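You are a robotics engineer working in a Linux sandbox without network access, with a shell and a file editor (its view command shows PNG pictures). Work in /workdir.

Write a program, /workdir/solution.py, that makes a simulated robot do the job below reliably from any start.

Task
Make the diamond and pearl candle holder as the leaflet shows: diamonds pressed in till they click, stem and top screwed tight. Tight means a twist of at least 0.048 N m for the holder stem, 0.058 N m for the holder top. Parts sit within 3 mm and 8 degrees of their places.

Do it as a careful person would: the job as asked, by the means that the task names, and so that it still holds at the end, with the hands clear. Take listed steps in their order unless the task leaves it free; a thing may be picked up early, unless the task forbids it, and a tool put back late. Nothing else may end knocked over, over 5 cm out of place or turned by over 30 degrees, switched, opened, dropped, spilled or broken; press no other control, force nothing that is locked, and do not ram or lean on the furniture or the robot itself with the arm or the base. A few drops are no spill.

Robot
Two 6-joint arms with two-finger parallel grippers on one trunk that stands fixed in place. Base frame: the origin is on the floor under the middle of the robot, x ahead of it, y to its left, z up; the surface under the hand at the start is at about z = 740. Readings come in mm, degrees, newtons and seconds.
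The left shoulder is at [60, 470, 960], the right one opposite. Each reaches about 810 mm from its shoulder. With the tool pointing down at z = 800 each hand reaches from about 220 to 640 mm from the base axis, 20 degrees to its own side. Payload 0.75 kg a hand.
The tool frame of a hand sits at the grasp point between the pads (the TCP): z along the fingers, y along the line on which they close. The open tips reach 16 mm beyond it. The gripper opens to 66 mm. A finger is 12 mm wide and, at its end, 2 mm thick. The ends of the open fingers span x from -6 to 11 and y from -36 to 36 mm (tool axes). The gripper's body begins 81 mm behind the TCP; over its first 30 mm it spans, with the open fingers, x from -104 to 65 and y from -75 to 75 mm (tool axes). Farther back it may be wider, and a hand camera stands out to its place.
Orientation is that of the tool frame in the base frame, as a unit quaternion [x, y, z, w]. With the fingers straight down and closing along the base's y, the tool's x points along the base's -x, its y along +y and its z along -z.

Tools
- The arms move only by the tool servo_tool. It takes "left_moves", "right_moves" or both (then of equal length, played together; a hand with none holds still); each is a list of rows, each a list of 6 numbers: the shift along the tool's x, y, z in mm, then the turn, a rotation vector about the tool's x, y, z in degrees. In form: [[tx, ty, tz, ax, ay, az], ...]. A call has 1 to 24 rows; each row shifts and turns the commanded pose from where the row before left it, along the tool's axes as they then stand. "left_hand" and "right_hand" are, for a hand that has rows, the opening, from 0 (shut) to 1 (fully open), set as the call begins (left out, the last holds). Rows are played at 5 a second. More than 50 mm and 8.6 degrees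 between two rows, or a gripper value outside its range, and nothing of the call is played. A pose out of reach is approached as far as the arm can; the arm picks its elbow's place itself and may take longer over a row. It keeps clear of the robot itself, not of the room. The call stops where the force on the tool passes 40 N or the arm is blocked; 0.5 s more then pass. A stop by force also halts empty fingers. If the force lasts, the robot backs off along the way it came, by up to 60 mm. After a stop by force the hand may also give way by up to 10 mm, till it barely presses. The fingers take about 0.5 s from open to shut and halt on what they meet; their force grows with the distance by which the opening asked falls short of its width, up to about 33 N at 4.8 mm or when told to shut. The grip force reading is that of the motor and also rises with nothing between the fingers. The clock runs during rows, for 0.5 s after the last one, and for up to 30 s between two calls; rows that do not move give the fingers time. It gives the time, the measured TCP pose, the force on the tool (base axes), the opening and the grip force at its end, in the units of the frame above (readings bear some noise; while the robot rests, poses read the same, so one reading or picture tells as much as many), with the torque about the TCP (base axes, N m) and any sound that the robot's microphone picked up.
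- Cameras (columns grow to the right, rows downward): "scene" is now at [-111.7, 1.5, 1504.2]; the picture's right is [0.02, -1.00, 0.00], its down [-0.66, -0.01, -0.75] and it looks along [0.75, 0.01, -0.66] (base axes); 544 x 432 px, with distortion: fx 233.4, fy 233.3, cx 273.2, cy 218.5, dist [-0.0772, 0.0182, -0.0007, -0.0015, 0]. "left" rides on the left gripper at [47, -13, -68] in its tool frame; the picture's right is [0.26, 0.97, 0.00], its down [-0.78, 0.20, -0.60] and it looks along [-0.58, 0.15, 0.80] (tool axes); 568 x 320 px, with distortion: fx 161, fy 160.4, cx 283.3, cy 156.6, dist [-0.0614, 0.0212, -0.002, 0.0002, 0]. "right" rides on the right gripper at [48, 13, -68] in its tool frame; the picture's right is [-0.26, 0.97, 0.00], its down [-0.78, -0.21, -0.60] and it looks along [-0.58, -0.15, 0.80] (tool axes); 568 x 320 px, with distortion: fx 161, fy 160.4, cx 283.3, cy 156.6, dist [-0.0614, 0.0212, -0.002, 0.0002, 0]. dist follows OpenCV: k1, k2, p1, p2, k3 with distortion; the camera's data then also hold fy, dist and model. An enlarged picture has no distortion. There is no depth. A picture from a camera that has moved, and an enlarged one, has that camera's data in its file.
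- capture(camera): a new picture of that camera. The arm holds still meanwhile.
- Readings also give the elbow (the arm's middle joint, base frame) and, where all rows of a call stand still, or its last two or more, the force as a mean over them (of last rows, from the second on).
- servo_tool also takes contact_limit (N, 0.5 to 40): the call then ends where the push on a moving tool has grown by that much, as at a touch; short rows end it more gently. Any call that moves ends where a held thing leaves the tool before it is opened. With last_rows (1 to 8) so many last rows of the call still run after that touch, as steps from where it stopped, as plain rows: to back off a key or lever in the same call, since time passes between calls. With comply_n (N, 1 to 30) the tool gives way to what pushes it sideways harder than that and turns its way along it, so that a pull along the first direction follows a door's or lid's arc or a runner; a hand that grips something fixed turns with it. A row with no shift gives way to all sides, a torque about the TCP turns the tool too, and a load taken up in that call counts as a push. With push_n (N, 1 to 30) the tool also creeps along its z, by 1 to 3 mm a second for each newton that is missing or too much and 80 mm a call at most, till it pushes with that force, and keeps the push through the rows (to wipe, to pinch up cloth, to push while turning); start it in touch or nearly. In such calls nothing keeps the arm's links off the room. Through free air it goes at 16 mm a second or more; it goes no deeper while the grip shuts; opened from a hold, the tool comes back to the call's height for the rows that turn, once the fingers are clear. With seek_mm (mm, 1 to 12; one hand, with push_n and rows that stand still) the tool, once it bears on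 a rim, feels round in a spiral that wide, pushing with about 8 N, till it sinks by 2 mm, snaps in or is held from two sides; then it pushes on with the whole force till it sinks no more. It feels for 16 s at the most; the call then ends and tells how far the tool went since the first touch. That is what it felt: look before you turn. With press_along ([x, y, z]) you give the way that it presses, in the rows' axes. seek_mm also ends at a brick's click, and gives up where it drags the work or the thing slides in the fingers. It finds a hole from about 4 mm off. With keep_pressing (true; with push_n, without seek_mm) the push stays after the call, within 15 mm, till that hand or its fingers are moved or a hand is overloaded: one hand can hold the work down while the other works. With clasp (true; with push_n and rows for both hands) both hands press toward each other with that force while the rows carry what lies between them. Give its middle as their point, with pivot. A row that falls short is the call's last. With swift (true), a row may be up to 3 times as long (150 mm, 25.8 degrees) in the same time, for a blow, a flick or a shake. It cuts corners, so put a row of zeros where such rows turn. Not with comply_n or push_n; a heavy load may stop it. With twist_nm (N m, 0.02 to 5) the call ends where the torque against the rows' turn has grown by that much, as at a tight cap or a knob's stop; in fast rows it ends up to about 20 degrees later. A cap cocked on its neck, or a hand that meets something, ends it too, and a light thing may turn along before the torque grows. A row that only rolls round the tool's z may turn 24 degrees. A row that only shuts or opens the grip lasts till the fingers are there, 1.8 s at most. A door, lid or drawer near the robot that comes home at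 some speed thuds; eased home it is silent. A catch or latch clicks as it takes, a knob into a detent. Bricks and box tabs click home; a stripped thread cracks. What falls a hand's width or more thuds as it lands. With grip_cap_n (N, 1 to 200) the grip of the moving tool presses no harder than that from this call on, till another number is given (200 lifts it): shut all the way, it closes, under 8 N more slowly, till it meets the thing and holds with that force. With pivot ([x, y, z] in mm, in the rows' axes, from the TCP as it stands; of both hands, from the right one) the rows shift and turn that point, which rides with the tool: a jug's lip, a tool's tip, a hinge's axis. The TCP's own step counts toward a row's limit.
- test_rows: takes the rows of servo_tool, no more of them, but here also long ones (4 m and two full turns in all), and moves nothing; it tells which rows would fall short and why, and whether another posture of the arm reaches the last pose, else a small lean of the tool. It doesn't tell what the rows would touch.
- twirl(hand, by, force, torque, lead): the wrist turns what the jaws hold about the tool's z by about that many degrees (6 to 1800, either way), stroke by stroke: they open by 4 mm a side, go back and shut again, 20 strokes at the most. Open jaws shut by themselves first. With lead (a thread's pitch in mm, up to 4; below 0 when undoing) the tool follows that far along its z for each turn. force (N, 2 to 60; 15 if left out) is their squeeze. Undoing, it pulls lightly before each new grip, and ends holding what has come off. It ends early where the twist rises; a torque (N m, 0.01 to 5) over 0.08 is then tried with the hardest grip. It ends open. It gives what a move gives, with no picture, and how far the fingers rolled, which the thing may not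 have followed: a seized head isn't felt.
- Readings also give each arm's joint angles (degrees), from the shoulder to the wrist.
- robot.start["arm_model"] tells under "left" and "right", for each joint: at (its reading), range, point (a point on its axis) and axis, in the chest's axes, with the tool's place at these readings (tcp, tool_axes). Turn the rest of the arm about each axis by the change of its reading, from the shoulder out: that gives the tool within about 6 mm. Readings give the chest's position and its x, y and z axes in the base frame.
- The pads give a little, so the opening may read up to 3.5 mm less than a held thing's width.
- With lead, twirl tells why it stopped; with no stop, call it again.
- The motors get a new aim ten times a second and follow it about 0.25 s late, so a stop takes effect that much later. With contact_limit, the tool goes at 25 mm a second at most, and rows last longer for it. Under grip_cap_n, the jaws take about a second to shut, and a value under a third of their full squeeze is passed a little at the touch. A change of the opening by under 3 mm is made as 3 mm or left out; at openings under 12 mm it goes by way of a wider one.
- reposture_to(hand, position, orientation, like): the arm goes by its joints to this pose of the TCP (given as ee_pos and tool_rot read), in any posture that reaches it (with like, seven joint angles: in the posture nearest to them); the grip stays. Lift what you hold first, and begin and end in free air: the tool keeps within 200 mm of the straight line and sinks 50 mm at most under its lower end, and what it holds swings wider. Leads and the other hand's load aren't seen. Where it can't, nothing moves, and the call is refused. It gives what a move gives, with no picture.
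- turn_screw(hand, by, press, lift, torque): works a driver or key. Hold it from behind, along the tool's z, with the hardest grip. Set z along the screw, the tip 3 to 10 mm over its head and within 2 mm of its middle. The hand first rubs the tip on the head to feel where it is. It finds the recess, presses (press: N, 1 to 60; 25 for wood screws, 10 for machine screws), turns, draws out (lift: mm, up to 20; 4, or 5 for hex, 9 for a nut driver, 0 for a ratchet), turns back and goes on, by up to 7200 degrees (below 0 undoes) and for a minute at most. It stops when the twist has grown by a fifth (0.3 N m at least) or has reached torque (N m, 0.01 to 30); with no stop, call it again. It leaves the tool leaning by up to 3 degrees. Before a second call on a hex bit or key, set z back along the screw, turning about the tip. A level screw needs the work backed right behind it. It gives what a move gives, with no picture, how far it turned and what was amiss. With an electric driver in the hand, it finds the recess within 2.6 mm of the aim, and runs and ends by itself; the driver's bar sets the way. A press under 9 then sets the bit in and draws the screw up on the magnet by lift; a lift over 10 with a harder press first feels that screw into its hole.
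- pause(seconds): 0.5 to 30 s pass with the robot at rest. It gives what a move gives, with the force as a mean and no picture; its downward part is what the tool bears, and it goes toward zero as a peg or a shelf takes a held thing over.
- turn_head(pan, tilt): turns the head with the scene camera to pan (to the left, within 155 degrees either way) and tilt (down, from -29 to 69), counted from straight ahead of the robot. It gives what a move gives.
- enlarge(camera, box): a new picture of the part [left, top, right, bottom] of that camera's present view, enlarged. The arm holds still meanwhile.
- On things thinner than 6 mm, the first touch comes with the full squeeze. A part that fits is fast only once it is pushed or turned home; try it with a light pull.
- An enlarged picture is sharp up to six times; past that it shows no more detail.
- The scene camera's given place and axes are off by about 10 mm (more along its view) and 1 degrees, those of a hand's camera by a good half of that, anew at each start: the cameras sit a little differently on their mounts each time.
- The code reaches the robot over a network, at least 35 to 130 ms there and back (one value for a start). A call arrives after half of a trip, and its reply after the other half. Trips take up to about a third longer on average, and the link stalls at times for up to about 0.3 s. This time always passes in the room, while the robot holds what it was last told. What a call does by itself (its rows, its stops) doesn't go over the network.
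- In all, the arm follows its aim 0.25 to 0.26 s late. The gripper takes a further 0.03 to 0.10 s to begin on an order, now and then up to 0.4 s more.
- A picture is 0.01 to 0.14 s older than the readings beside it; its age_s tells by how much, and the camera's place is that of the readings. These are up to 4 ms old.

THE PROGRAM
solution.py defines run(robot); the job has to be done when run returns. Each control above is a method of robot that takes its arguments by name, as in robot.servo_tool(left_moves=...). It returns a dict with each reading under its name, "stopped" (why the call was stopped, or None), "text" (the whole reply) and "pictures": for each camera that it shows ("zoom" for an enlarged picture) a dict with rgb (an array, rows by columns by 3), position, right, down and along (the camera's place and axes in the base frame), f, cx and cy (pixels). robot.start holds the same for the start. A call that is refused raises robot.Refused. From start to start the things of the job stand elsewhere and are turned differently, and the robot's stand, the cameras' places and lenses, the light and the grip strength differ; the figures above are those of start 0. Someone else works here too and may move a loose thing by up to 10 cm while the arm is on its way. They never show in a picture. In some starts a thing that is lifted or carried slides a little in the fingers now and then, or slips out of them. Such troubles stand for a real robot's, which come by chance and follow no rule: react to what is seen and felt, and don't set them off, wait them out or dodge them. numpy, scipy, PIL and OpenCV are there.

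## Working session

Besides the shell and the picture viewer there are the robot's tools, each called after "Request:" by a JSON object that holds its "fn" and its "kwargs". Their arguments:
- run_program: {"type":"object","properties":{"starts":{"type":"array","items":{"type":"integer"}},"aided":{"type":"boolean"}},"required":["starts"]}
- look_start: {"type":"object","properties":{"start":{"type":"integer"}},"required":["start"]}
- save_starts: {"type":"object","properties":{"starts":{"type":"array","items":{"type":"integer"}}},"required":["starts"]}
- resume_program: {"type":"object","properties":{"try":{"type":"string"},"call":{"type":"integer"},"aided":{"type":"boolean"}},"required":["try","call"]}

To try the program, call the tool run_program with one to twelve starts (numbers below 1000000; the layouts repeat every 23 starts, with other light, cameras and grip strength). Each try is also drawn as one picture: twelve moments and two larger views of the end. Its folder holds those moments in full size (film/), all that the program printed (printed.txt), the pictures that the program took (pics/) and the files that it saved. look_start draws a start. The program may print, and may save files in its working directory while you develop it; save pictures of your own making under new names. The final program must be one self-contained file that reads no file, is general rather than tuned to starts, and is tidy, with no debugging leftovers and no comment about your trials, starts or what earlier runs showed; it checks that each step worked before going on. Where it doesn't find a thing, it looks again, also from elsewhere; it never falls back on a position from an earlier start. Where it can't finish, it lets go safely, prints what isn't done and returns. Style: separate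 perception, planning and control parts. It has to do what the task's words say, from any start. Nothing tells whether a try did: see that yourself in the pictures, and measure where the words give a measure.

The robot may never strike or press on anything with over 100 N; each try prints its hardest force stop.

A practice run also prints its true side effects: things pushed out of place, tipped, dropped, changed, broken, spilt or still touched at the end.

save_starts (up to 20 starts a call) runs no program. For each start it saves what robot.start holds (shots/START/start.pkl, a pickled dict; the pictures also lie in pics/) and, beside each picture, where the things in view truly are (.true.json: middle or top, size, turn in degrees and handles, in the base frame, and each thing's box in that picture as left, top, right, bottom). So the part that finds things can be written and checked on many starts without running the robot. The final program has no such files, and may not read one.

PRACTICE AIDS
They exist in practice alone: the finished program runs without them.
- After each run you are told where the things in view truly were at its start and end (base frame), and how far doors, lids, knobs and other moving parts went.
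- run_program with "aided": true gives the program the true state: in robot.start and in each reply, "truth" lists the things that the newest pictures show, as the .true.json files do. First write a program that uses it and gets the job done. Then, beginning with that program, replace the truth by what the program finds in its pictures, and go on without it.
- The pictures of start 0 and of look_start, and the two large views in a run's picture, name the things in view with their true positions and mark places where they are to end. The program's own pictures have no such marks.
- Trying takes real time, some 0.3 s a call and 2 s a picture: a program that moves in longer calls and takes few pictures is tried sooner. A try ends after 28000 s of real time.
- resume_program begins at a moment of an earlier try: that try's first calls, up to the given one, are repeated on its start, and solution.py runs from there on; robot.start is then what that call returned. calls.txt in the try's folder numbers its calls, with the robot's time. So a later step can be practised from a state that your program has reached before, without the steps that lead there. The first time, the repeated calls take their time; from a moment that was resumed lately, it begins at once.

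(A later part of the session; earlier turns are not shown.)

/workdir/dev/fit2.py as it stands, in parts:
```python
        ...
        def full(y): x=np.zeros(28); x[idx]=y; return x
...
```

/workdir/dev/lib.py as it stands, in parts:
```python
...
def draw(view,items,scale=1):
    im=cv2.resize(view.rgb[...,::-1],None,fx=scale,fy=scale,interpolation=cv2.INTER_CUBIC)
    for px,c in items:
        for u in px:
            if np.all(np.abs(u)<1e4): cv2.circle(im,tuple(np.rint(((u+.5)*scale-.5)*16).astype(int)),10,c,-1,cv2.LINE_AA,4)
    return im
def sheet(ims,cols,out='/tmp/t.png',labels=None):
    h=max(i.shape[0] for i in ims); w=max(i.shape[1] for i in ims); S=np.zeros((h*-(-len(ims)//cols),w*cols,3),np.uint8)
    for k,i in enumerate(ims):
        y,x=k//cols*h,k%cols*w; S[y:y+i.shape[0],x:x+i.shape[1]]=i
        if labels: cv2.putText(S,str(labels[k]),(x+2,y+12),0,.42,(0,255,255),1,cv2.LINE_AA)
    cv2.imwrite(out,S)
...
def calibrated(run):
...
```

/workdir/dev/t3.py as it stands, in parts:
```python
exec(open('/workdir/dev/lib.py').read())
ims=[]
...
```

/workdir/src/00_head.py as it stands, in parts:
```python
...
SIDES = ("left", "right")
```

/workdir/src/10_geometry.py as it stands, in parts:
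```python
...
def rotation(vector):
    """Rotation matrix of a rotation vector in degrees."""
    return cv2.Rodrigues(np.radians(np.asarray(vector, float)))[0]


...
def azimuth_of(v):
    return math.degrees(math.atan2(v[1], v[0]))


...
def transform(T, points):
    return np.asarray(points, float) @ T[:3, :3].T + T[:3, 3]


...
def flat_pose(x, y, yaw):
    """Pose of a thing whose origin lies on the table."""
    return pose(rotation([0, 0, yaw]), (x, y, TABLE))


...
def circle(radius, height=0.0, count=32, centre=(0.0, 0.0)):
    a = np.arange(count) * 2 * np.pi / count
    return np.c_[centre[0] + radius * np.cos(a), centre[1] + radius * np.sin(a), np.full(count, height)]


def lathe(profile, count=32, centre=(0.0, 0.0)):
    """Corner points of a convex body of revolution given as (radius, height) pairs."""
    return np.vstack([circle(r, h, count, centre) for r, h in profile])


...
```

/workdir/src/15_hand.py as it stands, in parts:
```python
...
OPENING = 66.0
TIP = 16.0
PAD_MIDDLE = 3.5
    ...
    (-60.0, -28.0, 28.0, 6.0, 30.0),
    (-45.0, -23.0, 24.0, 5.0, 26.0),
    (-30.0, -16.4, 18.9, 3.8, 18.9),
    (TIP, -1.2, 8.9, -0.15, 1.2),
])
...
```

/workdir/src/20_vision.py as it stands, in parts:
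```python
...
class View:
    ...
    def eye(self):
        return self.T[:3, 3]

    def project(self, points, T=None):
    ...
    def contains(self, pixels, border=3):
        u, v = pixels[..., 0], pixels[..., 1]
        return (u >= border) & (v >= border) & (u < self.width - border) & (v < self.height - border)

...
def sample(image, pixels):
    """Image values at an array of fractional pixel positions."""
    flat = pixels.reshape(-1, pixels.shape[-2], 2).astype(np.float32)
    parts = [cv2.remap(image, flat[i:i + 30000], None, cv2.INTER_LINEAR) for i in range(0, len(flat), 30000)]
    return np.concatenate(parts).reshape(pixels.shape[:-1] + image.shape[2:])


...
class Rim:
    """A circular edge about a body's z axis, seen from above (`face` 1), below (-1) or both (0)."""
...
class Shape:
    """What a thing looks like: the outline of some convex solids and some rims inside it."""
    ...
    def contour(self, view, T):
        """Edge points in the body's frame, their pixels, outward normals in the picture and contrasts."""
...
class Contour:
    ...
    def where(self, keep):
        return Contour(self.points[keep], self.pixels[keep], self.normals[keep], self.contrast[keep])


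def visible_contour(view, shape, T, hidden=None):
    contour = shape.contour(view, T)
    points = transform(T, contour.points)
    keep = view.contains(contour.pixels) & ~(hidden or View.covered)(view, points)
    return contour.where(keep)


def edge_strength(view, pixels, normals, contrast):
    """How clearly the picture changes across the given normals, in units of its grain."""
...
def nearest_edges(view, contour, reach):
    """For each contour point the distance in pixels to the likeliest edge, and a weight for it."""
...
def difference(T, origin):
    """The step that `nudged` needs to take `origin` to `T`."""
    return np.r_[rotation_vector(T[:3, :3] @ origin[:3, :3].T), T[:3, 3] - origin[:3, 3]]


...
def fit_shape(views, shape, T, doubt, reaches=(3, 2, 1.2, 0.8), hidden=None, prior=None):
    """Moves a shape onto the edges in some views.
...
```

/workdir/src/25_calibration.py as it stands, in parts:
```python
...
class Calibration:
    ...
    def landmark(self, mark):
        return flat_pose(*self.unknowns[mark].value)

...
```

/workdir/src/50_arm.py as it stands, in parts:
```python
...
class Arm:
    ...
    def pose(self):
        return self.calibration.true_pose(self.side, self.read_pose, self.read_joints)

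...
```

View /tmp/t.png

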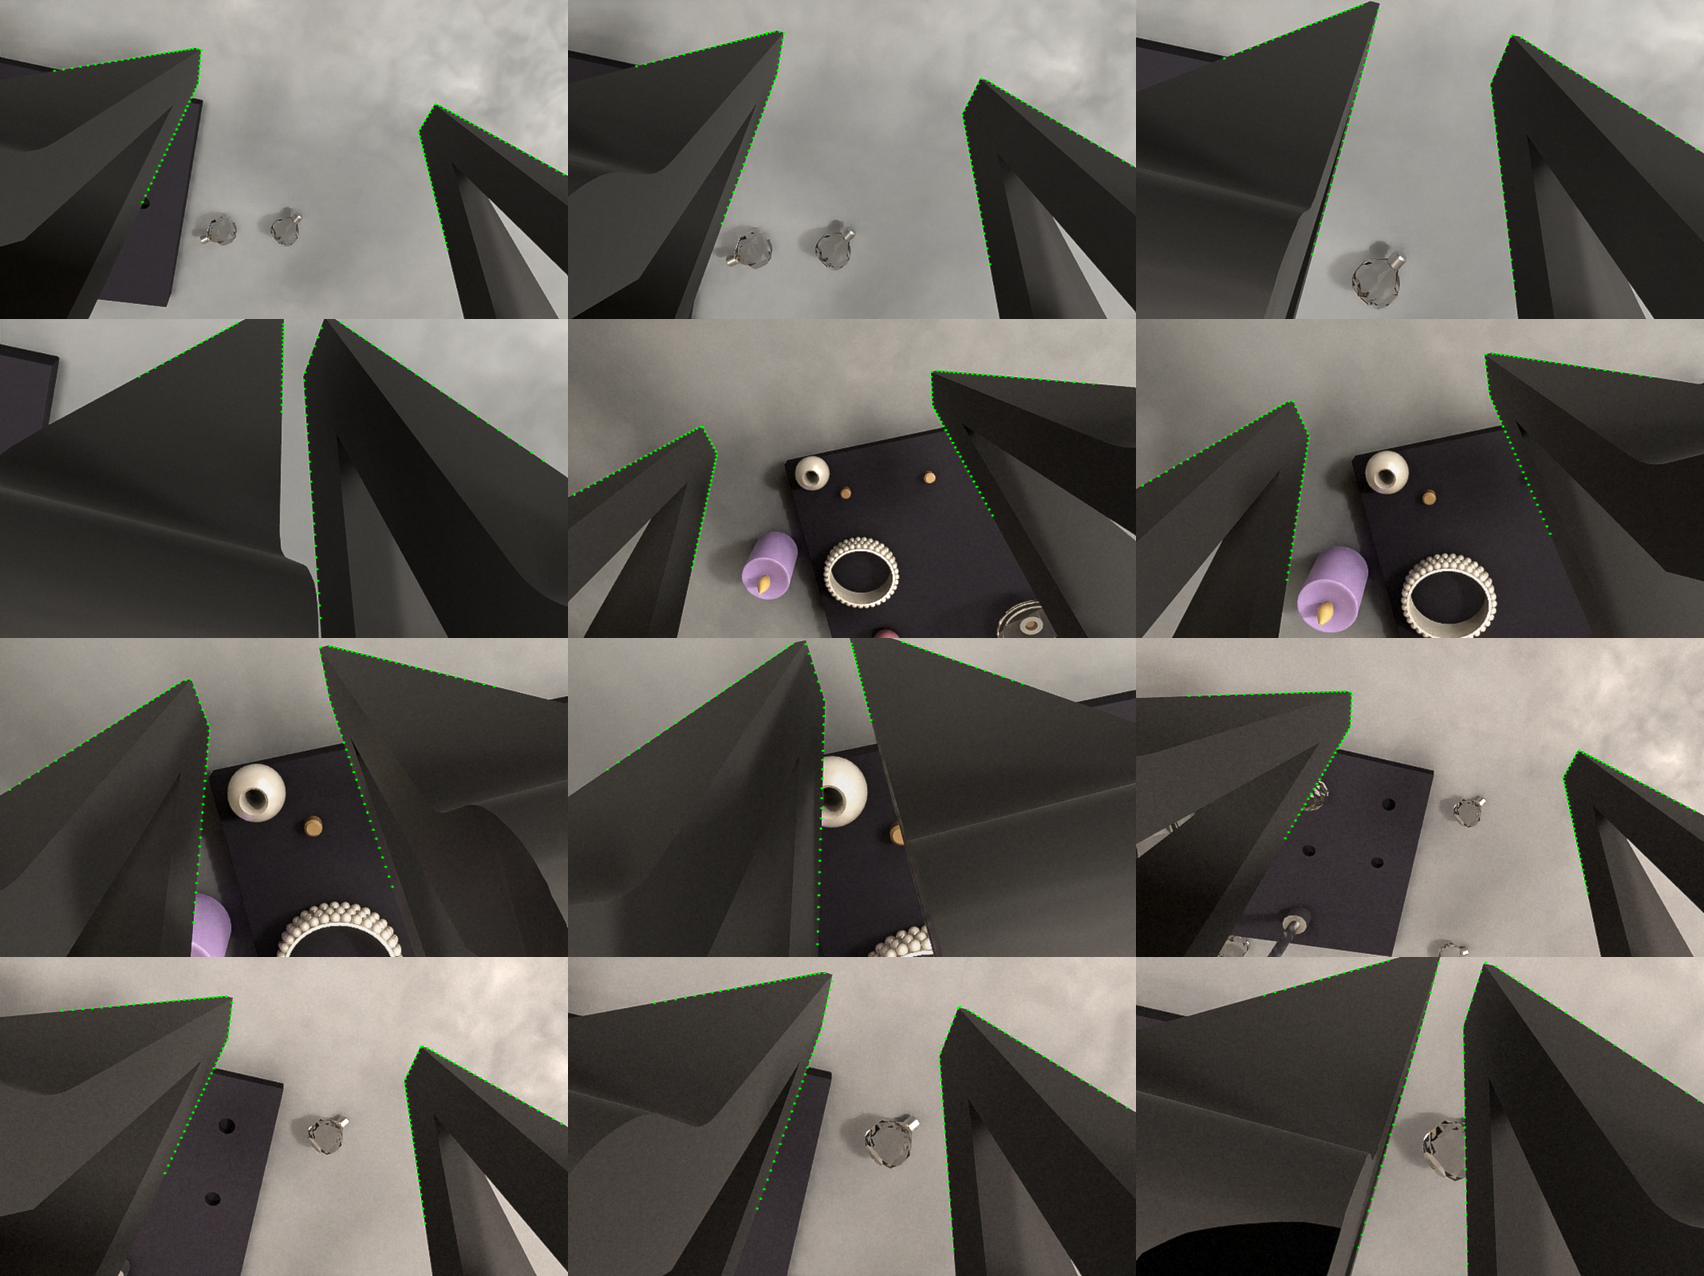

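```bash
cd /workdir; cat > dev/t4.py <<'EOF'
exec(open('/workdir/dev/lib.py').read())
data=[]; M0={}
for run in('010_start2','010_start3','010_start7'):
    C,vs,tr,mk=calibrated(run)
    for h in SIDES:
        s=C.slots['mount',h]; M0[run,h]=(C.mounts[h],C.unknowns['mount',h].value.copy(),np.linalg.cholesky(np.linalg.inv(C.covariance[s,s])).T)
        data+=[((run,h),v) for v in [v for v in vs if v.camera==h and v.zoomed][:4]]
keys=list(M0); ZB=-22
p=np.array([-.8,-.1,9.2,-.1,9.2,1.5,-.8,1.5, -14,3,15.5,3,15.5,17,-14,17]); p=np.r_[p,p,15.8]; x=np.r_[p,np.zeros(36)]; N=33
def verts(p,s): return np.c_[p[(0 if s>0 else 16):][:16].reshape(8,2),[p[32]]*4+[ZB]*4]
def cam(x,k):
    s=M0[k][1]+x[N+6*keys.index(k):][:6]; return M0[k][0]@pose(rotation(s[:3]),s[3:])
for reach in(3,2,1.5,1,1,.7,.7,.5,.4,.4):
    obs=[]; ims=[]
    for k,v in data:
      v.T=cam(x,k); F=[(verts(x,s)+[0,v.gap/2,0])*[1,s,1] for s in(1,-1)]; c0=Shape(F,contrast=1,spacing=.5).contour(v,np.eye(4)); c0=c0.where(v.contains(c0.pixels)&(c0.points[:,2]>ZB+4))
      c0=c0.where(sample(v.gray,(c0.pixels+c0.normals*reach*v.focal[0]/60)[None])[0]>np.percentile(v.gray,90)*.7)
      ims.append(draw(v,[(c0.pixels[::3],(0,255,0))]))
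      for s in(1,-1):
        c=c0.where(c0.points[:,1]*s>0); V=verts(x,s)
        if len(c)<3: continue
        d,w=nearest_edges(v,c,max(2,reach*v.focal[0]/80)); Q=c.points*[1,s,1]-[0,v.gap/2,0]
        W=np.zeros((len(Q),8)); best=np.full(len(Q),9.)
        for i in range(8):
            for j in range(i):
                e=V[i]-V[j]; t=np.clip((Q-V[j])@e/(e@e),0,1); dd=np.linalg.norm(V[j]+t[:,None]*e-Q,axis=1); m=dd<best; best[m]=dd[m]; W[m]=0; W[m,i]=t[m]; W[m,j]=1-t[m]
        obs.append((k,v,W,s,c.pixels+d[:,None]*c.normals,c.normals,w))
    def f(x):
        r=[((v.project((W@verts(x,s)+[0,v.gap/2,0])*[1,s,1],cam(x,k))-u)*n).sum(1)*w for k,v,W,s,u,n,w in obs]
        return np.r_[np.concatenate(r),np.concatenate([M0[k][2]@x[N+6*i:][:6] for i,k in enumerate(keys)])*1.5,(x[:N]-p)*np.r_[[.5]*32,5],(x[:16]-x[16:32])*SYM]
    SYM=float(sys.argv[1])
    x=least_squares(f,x,loss='soft_l1',f_scale=reach).x
print(reach,np.median(abs(f(x))))
print(np.c_[verts(x,1),verts(x,-1)]); print(x[N:].reshape(6,6)); sheet(ims[:12],3)
EOF
python3 dev/t4.py 1 & python3 dev/t4.py 100; wait
cat > dev/t5.py <<'EOF'
exec(open('/workdir/dev/lib.py').read())
# rectified, averaged edge maps of the foot at several heights
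acc={z:0 for z in(758,754,751,748,746)}; ims=[]
for run in('010_start2','010_start3','010_start7'):
    C,vs,tr,mk=calibrated(run); t=[t for t in tr if 'foot' in t['name']][0]; T=flat_pose(*t['centre'][:2],t['yaw'])
    for h in SIDES:
        for v in [v for v in vs if v.camera==h and v.zoomed][4:]:
            g=np.arange(-55,55,.25); G=np.stack(np.meshgrid(g,g),-1)
            for z in acc:
                Pw=transform(T,np.dstack([G,np.full(G.shape[:2],z-740)])); im=sample(v.gray,v.project(Pw)); e=np.hypot(cv2.Sobel(im,-1,1,0),cv2.Sobel(im,-1,0,1))
                acc[z]=acc[z]+np.log1p(e/20)
                if z==758 and len(ims)<3: ims.append(cv2.cvtColor(im.astype(np.uint8),8))
sheet([cv2.cvtColor((a/a.max()*255).astype(np.uint8),8) for a in acc.values()]+ims,4,'/tmp/t2.png',list(acc)+[0]*3)
EOF
python3 dev/t5.py
```

```text
0.4 0.16644478186548323
[[ -0.89   0.24  15.68  -0.7   -0.47  15.68]
 [  9.17   0.31  15.68   9.29  -0.39  15.68]
 [  8.94   2.19  15.68   9.13   1.17  15.68]
 [ -0.8    1.5   15.68  -0.8    1.5   15.68]
 [-14.59   4.1  -22.   -14.21   3.43 -22.  ]
 [ 14.81   3.99 -22.    18.54   4.22 -22.  ]
 [ 16.52  18.69 -22.    16.68  17.97 -22.  ]
 [-14.    17.   -22.   -14.    17.   -22.  ]]
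[[ 0.19 -0.1   0.18  0.06  0.87  0.39]
 [-0.15  0.11 -0.22 -0.8   0.11 -0.61]
 [ 0.    0.12 -0.04 -0.24 -0.34  0.63]
 [ 0.05 -0.1   0.12 -0.43  0.16 -0.14]
 [ 0.12  0.02  0.35  0.37  1.15  1.21]
 [ 0.31  0.74 -0.3  -1.21 -0.63 -1.82]]
0.4 0.18668016055403042
[[ -0.75  -0.12  15.67  -0.75  -0.12  15.67]
 [  9.29  -0.04  15.67   9.29  -0.04  15.67]
 [  9.06   1.72  15.67   9.06   1.72  15.67]
 [ -0.8    1.5   15.67  -0.8    1.5   15.67]
 [-14.31   3.74 -22.   -14.31   3.74 -22.  ]
 [ 15.53   3.81 -22.    15.53   3.82 -22.  ]
 [ 16.62  18.37 -22.    16.62  18.37 -22.  ]
 [-14.    17.   -22.   -14.    17.   -22.  ]]
[[ 0.19  0.    0.07 -0.43  0.78  0.27]
 [-0.19 -0.06 -0.31 -0.83  0.09 -0.59]
 [ 0.02  0.12 -0.14 -0.54 -0.41  0.53]
 [ 0.02 -0.09  0.02 -0.77  0.15 -0.05]
 [ 0.16 -0.14  0.25  0.31  1.13  1.06]
 [ 0.28  0.7  -0.4  -1.47 -0.63 -1.76]]
```

View /tmp/t2.png

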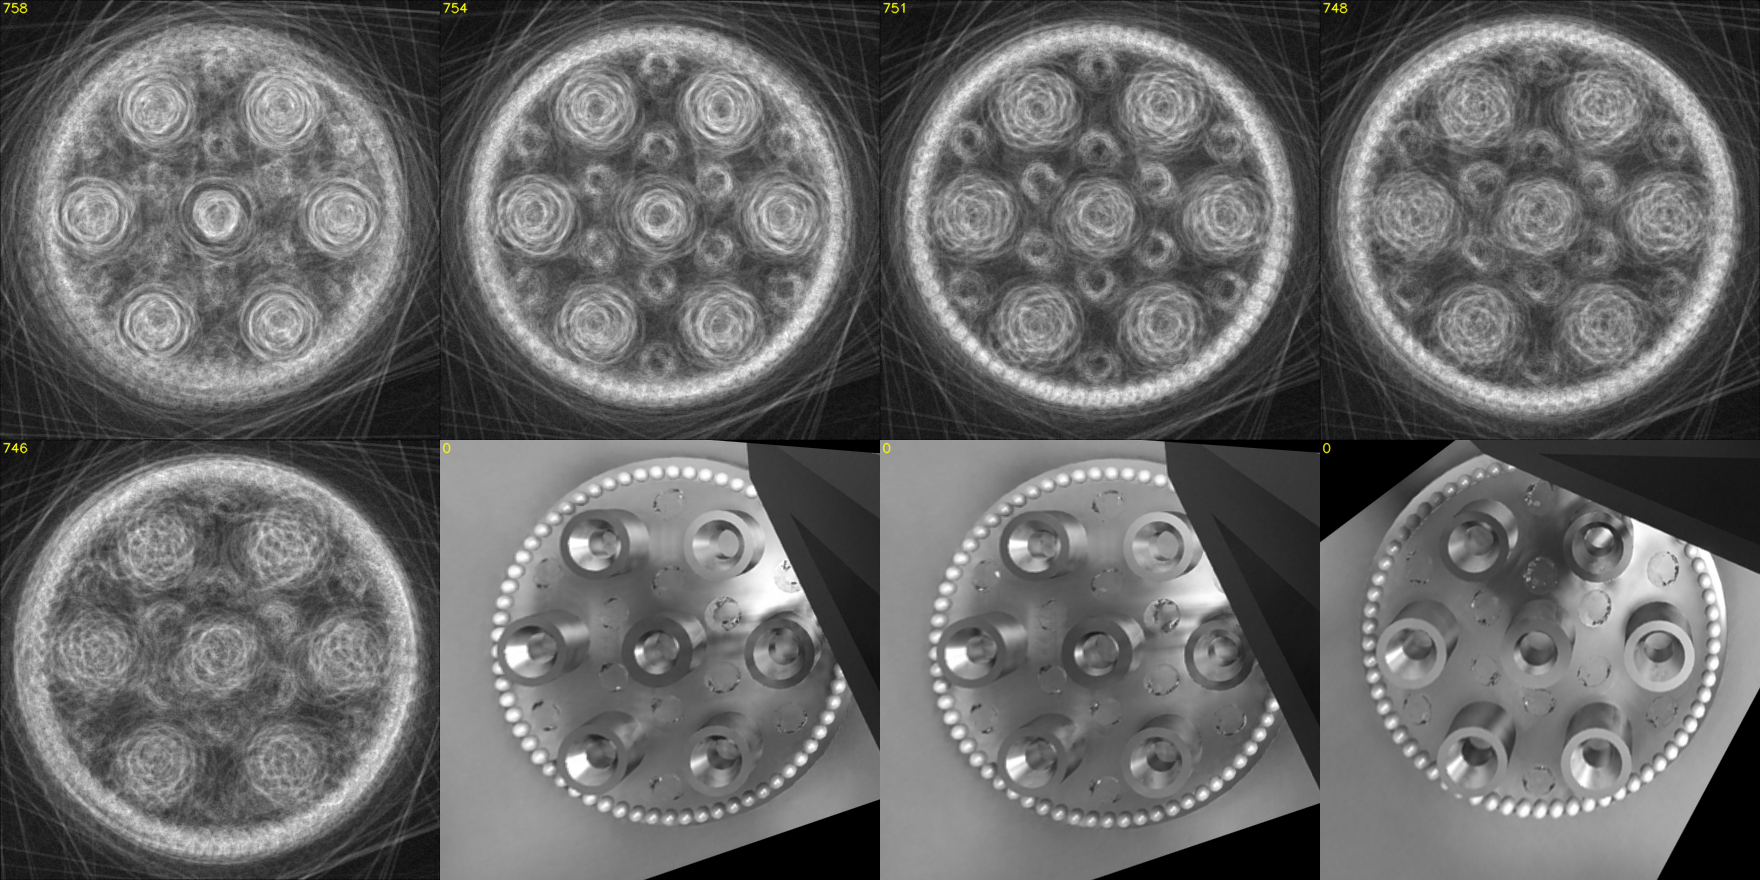

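```bash
cd /workdir; python3 - <<'EOF'
p='/workdir/src/15_hand.py'; s=open(p).read()
s=s.replace("TIP = 16.0","TIP = 15.7").replace("""    (-45.0, -23.0, 24.0, 5.0, 26.0),
    (-30.0, -16.4, 18.9, 3.8, 18.9),
    (TIP, -1.2, 8.9, -0.15, 1.2),""","""    (-45.0, -23.0, 24.0, 6.0, 27.0),
    (-22.0, -14.3, 16.3, 3.8, 18.3),
    (TIP, -0.75, 9.2, -0.1, 1.65),""")
open(p,'w').write(s)
EOF
cat >> dev/lib.py <<'EOF'
def score(v,S,T,hidden=None):
    c=visible_contour(v,S,T,hidden)
    return np.log1p(edge_strength(v,c.pixels[None],c.normals[None],c.contrast[None])/2).sum(),len(c)
def tune(make,p,items,doubt,rounds=3,span=1.,reaches=(1.5,1,.6,.5),hidden=None,fixed=()):
    # items: [views,T]
    p=dict(p)
    for it in range(rounds):
        S=make(**p)
        for i in items: f=fit_shape(i[0],S,i[1],doubt,reaches,hidden); i[1]=f.T; i[2:]=[f.support]
        for k in p:
            if k in fixed: continue
            g=np.linspace(-span,span,11); sc=[]
            for d in g:
                S=make(**{**p,k:p[k]+d}); a=np.sum([score(v,S,i[1],hidden) for i in items for v in i[0]],0); sc.append(a[0]/a[1])
            p[k]=round(p[k]+g[np.argmax(sc)],2)
        span*=.55; print(p,round(max(sc),3),'support',np.mean([i[2] for i in items]).round(2),flush=True)
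    return p
EOF
cat > dev/t5.py <<'EOF'
exec(open('/workdir/dev/lib.py').read())
items=[]
for run in('010_start2','010_start3','010_start7'):
    C,vs,tr,mk=calibrated(run); t=[t for t in tr if 'foot' in t['name']][0]; T=flat_pose(*t['centre'][:2],t['yaw'])
    for h in SIDES: items.append([[v for v in vs if v.camera==h and v.zoomed][4:],T])
def make(R,ro,rm,H,rc,rcm,Hc,rd,hd,rb,hb,rcb,hcb):
    cs=circle(R,0,6)[:,:2]
    return Shape([lathe([(rd,0),(rd,hd)],48)],[Rim(r,h,1,tuple(c)) for c in cs for r,h in((ro,H),(rm,H),(rb,hb))]+[Rim(rc,Hc,1),Rim(rcm,Hc,1),Rim(rcb,hcb,1)],spacing=2)
p=dict(R=31,ro=8.7,rm=6.4,H=17.5,rc=8.7,rcm=5.3,Hc=18,rd=50,hd=6,rb=3.7,hb=14,rcb=3.7,hcb=16)
p=tune(make,p,items,(.01,.01,2,2,2,.3),4,1.5)
S=make(**p); ims=[draw(v,[(visible_contour(v,S,i[1]).pixels,(0,255,0))]) for i in items for v in i[0]]
for i in items: print(i[1][:3,3],azimuth_of(i[1][:3,0]), [difference(fit_shape([v],S,i[1],(.01,.01,2,2,2,.01),(1.5,1,.6)).T,i[1])[2:5] for v in i[0]])
sheet(ims[::2],3)
EOF
python3 dev/t5.py
```

```text
{'R': np.float64(31.0), 'ro': np.float64(8.7), 'rm': np.float64(6.4), 'H': np.float64(17.5), 'rc': np.float64(7.2), 'rcm': np.float64(5.0), 'Hc': np.float64(18.9), 'rd': np.float64(49.1), 'hd': np.float64(7.5), 'rb': np.float64(4.0), 'hb': np.float64(14.0), 'rcb': np.float64(5.2), 'hcb': np.float64(16.0)} 1.132 support 0.26
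{'R': np.float64(31.0), 'ro': np.float64(8.7), 'rm': np.float64(6.4), 'H': np.float64(17.34), 'rc': np.float64(6.38), 'rcm': np.float64(5.0), 'Hc': np.float64(18.08), 'rd': np.float64(49.43), 'hd': np.float64(7.34), 'rb': np.float64(3.84), 'hb': np.float64(13.84), 'rcb': np.float64(5.53), 'hcb': np.float64(16.66)} 1.4 support 0.34
{'R': np.float64(31.09), 'ro': np.float64(8.79), 'rm': np.float64(6.49), 'H': np.float64(17.25), 'rc': np.float64(5.93), 'rcm': np.float64(5.18), 'Hc': np.float64(17.63), 'rd': np.float64(49.52), 'hd': np.float64(7.07), 'rb': np.float64(3.75), 'hb': np.float64(13.75), 'rcb': np.float64(5.62), 'hcb': np.float64(16.39)} 1.539 support 0.4
{'R': np.float64(31.14), 'ro': np.float64(8.79), 'rm': np.float64(6.49), 'H': np.float64(17.2), 'rc': np.float64(5.68), 'rcm': np.float64(5.43), 'Hc': np.float64(17.38), 'rd': np.float64(49.52), 'hd': np.float64(7.07), 'rb': np.float64(3.8), 'hb': np.float64(13.7), 'rcb': np.float64(5.62), 'hcb': np.float64(16.34)} 1.557 support 0.41
[557.93  -9.99 740.8 ] 133.51854833503944 [array([0.01, 0.32, 0.31]), array([-0.  ,  0.06,  0.04]), array([-0.01, -0.02, -0.08]), array([ 0.03, -0.33, -0.23])]
[558.44  -9.8  739.61] 132.81379032736984 [array([0.14, 0.34, 0.44]), array([0.17, 0.2 , 0.01]), array([ 0.07, -0.88, -0.34]), array([ 0.01, -0.18, -0.05])]
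[468.18  -3.9  740.05] -172.14391403410076 [array([-0.2 , -0.82,  0.94]), array([-0.14,  0.56, -0.17]), array([ 0.05, -0.17, -0.03]), array([ 0.  ,  0.02, -0.  ])]
[468.62  -4.64 740.2 ] -172.4873218342533 [array([0.03, 0.07, 0.08]), array([-0.03, -0.22, -0.33]), array([ 0.04, -0.01,  0.08]), array([ 0.09, -1.32, -0.8 ])]
[502.16 -50.02 738.27] -89.85774921183982 [array([-0.07, -0.38, -0.24]), array([-0.13,  0.45,  0.37]), array([0.08, 0.07, 0.03]), array([-0.03,  0.22, -0.02])]
[503.84 -50.24 740.87] -88.91991291624981 [array([-0.4 ,  0.24,  0.2 ]), array([ 0.03, -0.35, -0.1 ]), array([-0.87, -0.08, -0.29]), array([ 0.5 ,  0.15, -0.17])]
```

View /tmp/t.png

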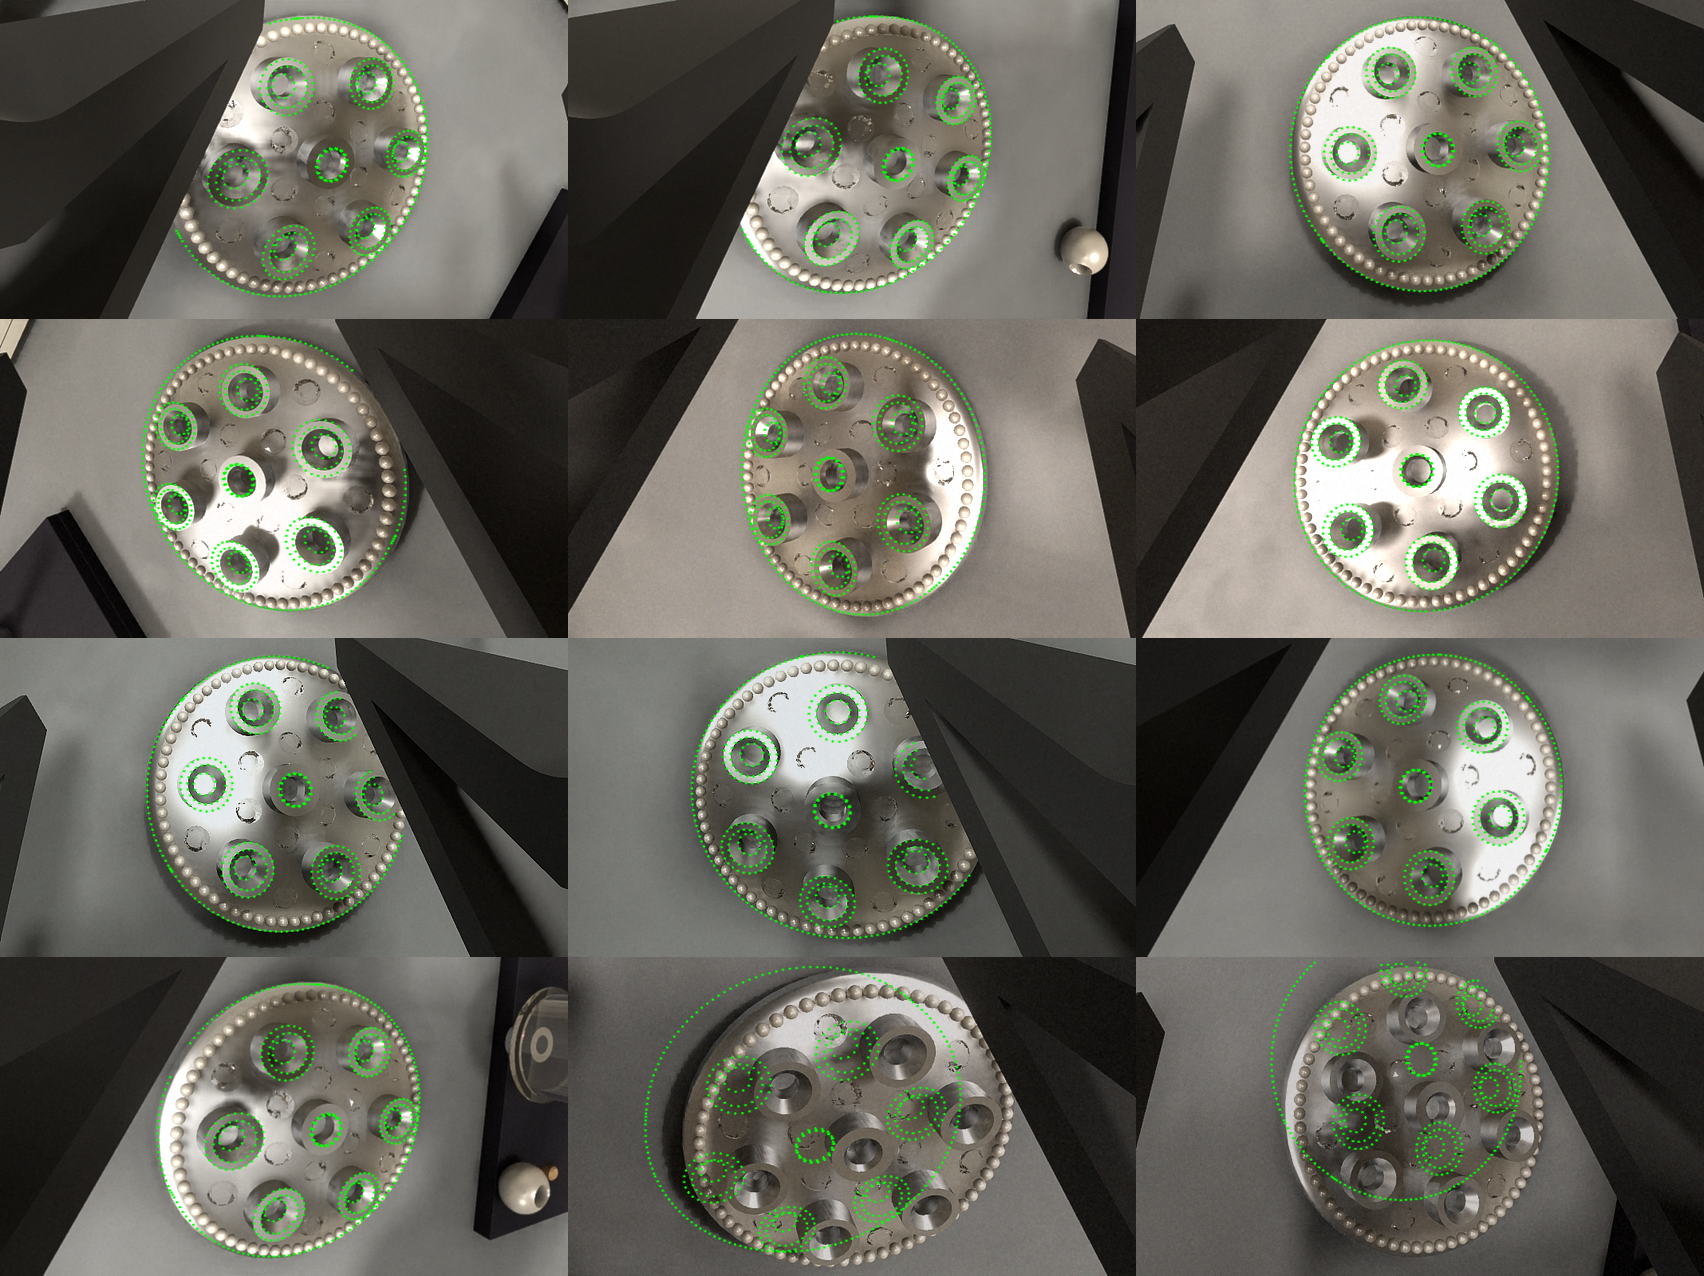

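```bash
cd /workdir; cat runs/010_start7/o.txt;  cat > dev/t6.py <<'EOF'
exec(open('/workdir/dev/lib.py').read())
C,vs,tr,mk=calibrated('010_start7'); print({k:u.value for k,u in C.unknowns.items()}); print([t for t in tr if 'stand' in t['name']])
z=[v for v in vs if v.camera=='right' and not v.zoomed]
sheet([draw(v,[(visible_contour(v,PS,C.landmark(mk['right'])).pixels,(0,255,0))]) for v in z],3)
EOF
python3 dev/t6.py
```

```text
left sd 33.3 sup 0.97 n 172 [-2.05  3.51  3.55 -9.2  13.9   4.04]
left sd 9.1 sup 0.94 n 123 [-1.84 -0.16 -0.32  2.73 -9.79  5.  ]
left sd 5.5 sup 0.98 n 152 [-0.12  0.13 -0.26 -0.63  0.56 -0.83]
left sd 5.6 sup 0.98 n 135 [ -0.32  -0.27   0.11   2.33 -12.    -1.4 ]
left sd 1.1 sup 0.99 n 137 [ 0.68  0.9   0.02 -1.33  0.52 -0.86]
left sd 1.2 sup 0.95 n 149 [ 0.08  0.83 -0.12 -0.2   0.13 -0.16]
left sd 0.9 sup 0.98 n 140 [-0.26  0.27  0.1  -0.59 -0.86 -0.47]
[array([ 2.1 , -0.18, -0.17, -4.58, -1.37,  0.53]), array([0.  , 0.03, 0.05, 0.31, 0.08, 0.  ]), array([-0.26, -0.59, -0.51, -3.9 ,  0.31, 12.51])]
right sd 32.5 sup 0.83 n 147 [-1.96 -2.46  2.62 -2.2  -1.72 10.59]
right sd 8.6 sup 0.78 n 144 [ 0.72 -0.3   0.17  2.15  5.19 -3.87]
right sd 5.7 sup 0.80 n 155 [ 0.56 -0.15 -0.08 -0.51  2.15  0.22]
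right sd 1.8 sup 0.80 n 150 [ 0.04  0.28 -0.06 -2.09 -1.4   0.57]
right sd 1.6 sup 0.72 n 156 [ 0.44  0.31  0.06 -1.88  3.47 -0.98]
right sd 1.1 sup 0.79 n 137 [ 0.3  -0.15  0.05 -0.2  -1.49  0.24]
right sd 1.0 sup 0.86 n 137 [ 0.15 -0.25  0.02  0.52 -0.29  1.08]
[array([-1.14,  0.27, -0.02,  2.03,  1.72,  1.07]), array([ 0.  , -0.  , -0.17, -0.47, -0.04,  0.  ]), array([ 0.08, -0.25, -0.13,  3.03, -3.82,  9.45])]
131.6
{('mount', 'scene'): array([0., 0., 0., 0., 0., 0.]), ('offsets', 'left'): array([ 2.1 , -0.18, -0.18, -4.57, -1.37,  0.54]), ('bend', 'left'): array([0.  , 0.03, 0.05, 0.31, 0.08, 0.  ]), ('mount', 'left'): array([-0.27, -0.59, -0.51, -3.89,  0.3 , 12.5 ]), ('offsets', 'right'): array([-0.12, -1.05,  1.88,  1.97,  0.9 ,  1.92]), ('bend', 'right'): array([ 0.  , -0.09,  0.07, -1.14, -0.1 ,  0.  ]), ('mount', 'right'): array([ 0.39,  0.18, -0.29, 12.42,  5.54, 13.58]), ('landmark', 7): array([520.37, 169.81,  -0.29]), ('landmark', 8): array([ 534.83, -250.11,    0.23])}
[{'name': 'pearl stand', 'centre': [535.0, -250.0, 750.0], 'size': [200.0, 200.0, 20.0], 'yaw': -90.0, 'tilt': 0, 'foot_top_z': [740.0, 760.0]}, {'name': 'diamond stand', 'centre': [520.0, 170.0, 747.0], 'size': [160.0, 170.0, 15.0], 'yaw': -90.0, 'tilt': 0, 'foot_top_z': [740.0, 755.0]}, {'name': 'diamond stand', 'centre': [520.0, 170.0, 747.0], 'size': [160.0, 170.0, 15.0], 'yaw': -90.0, 'tilt': 0, 'foot_top_z': [740.0, 755.0]}, {'name': 'pearl stand', 'centre': [535.0, -250.0, 750.0], 'size': [200.0, 200.0, 20.0], 'yaw': -90.0, 'tilt': 0, 'foot_top_z': [740.0, 760.0]}]
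```

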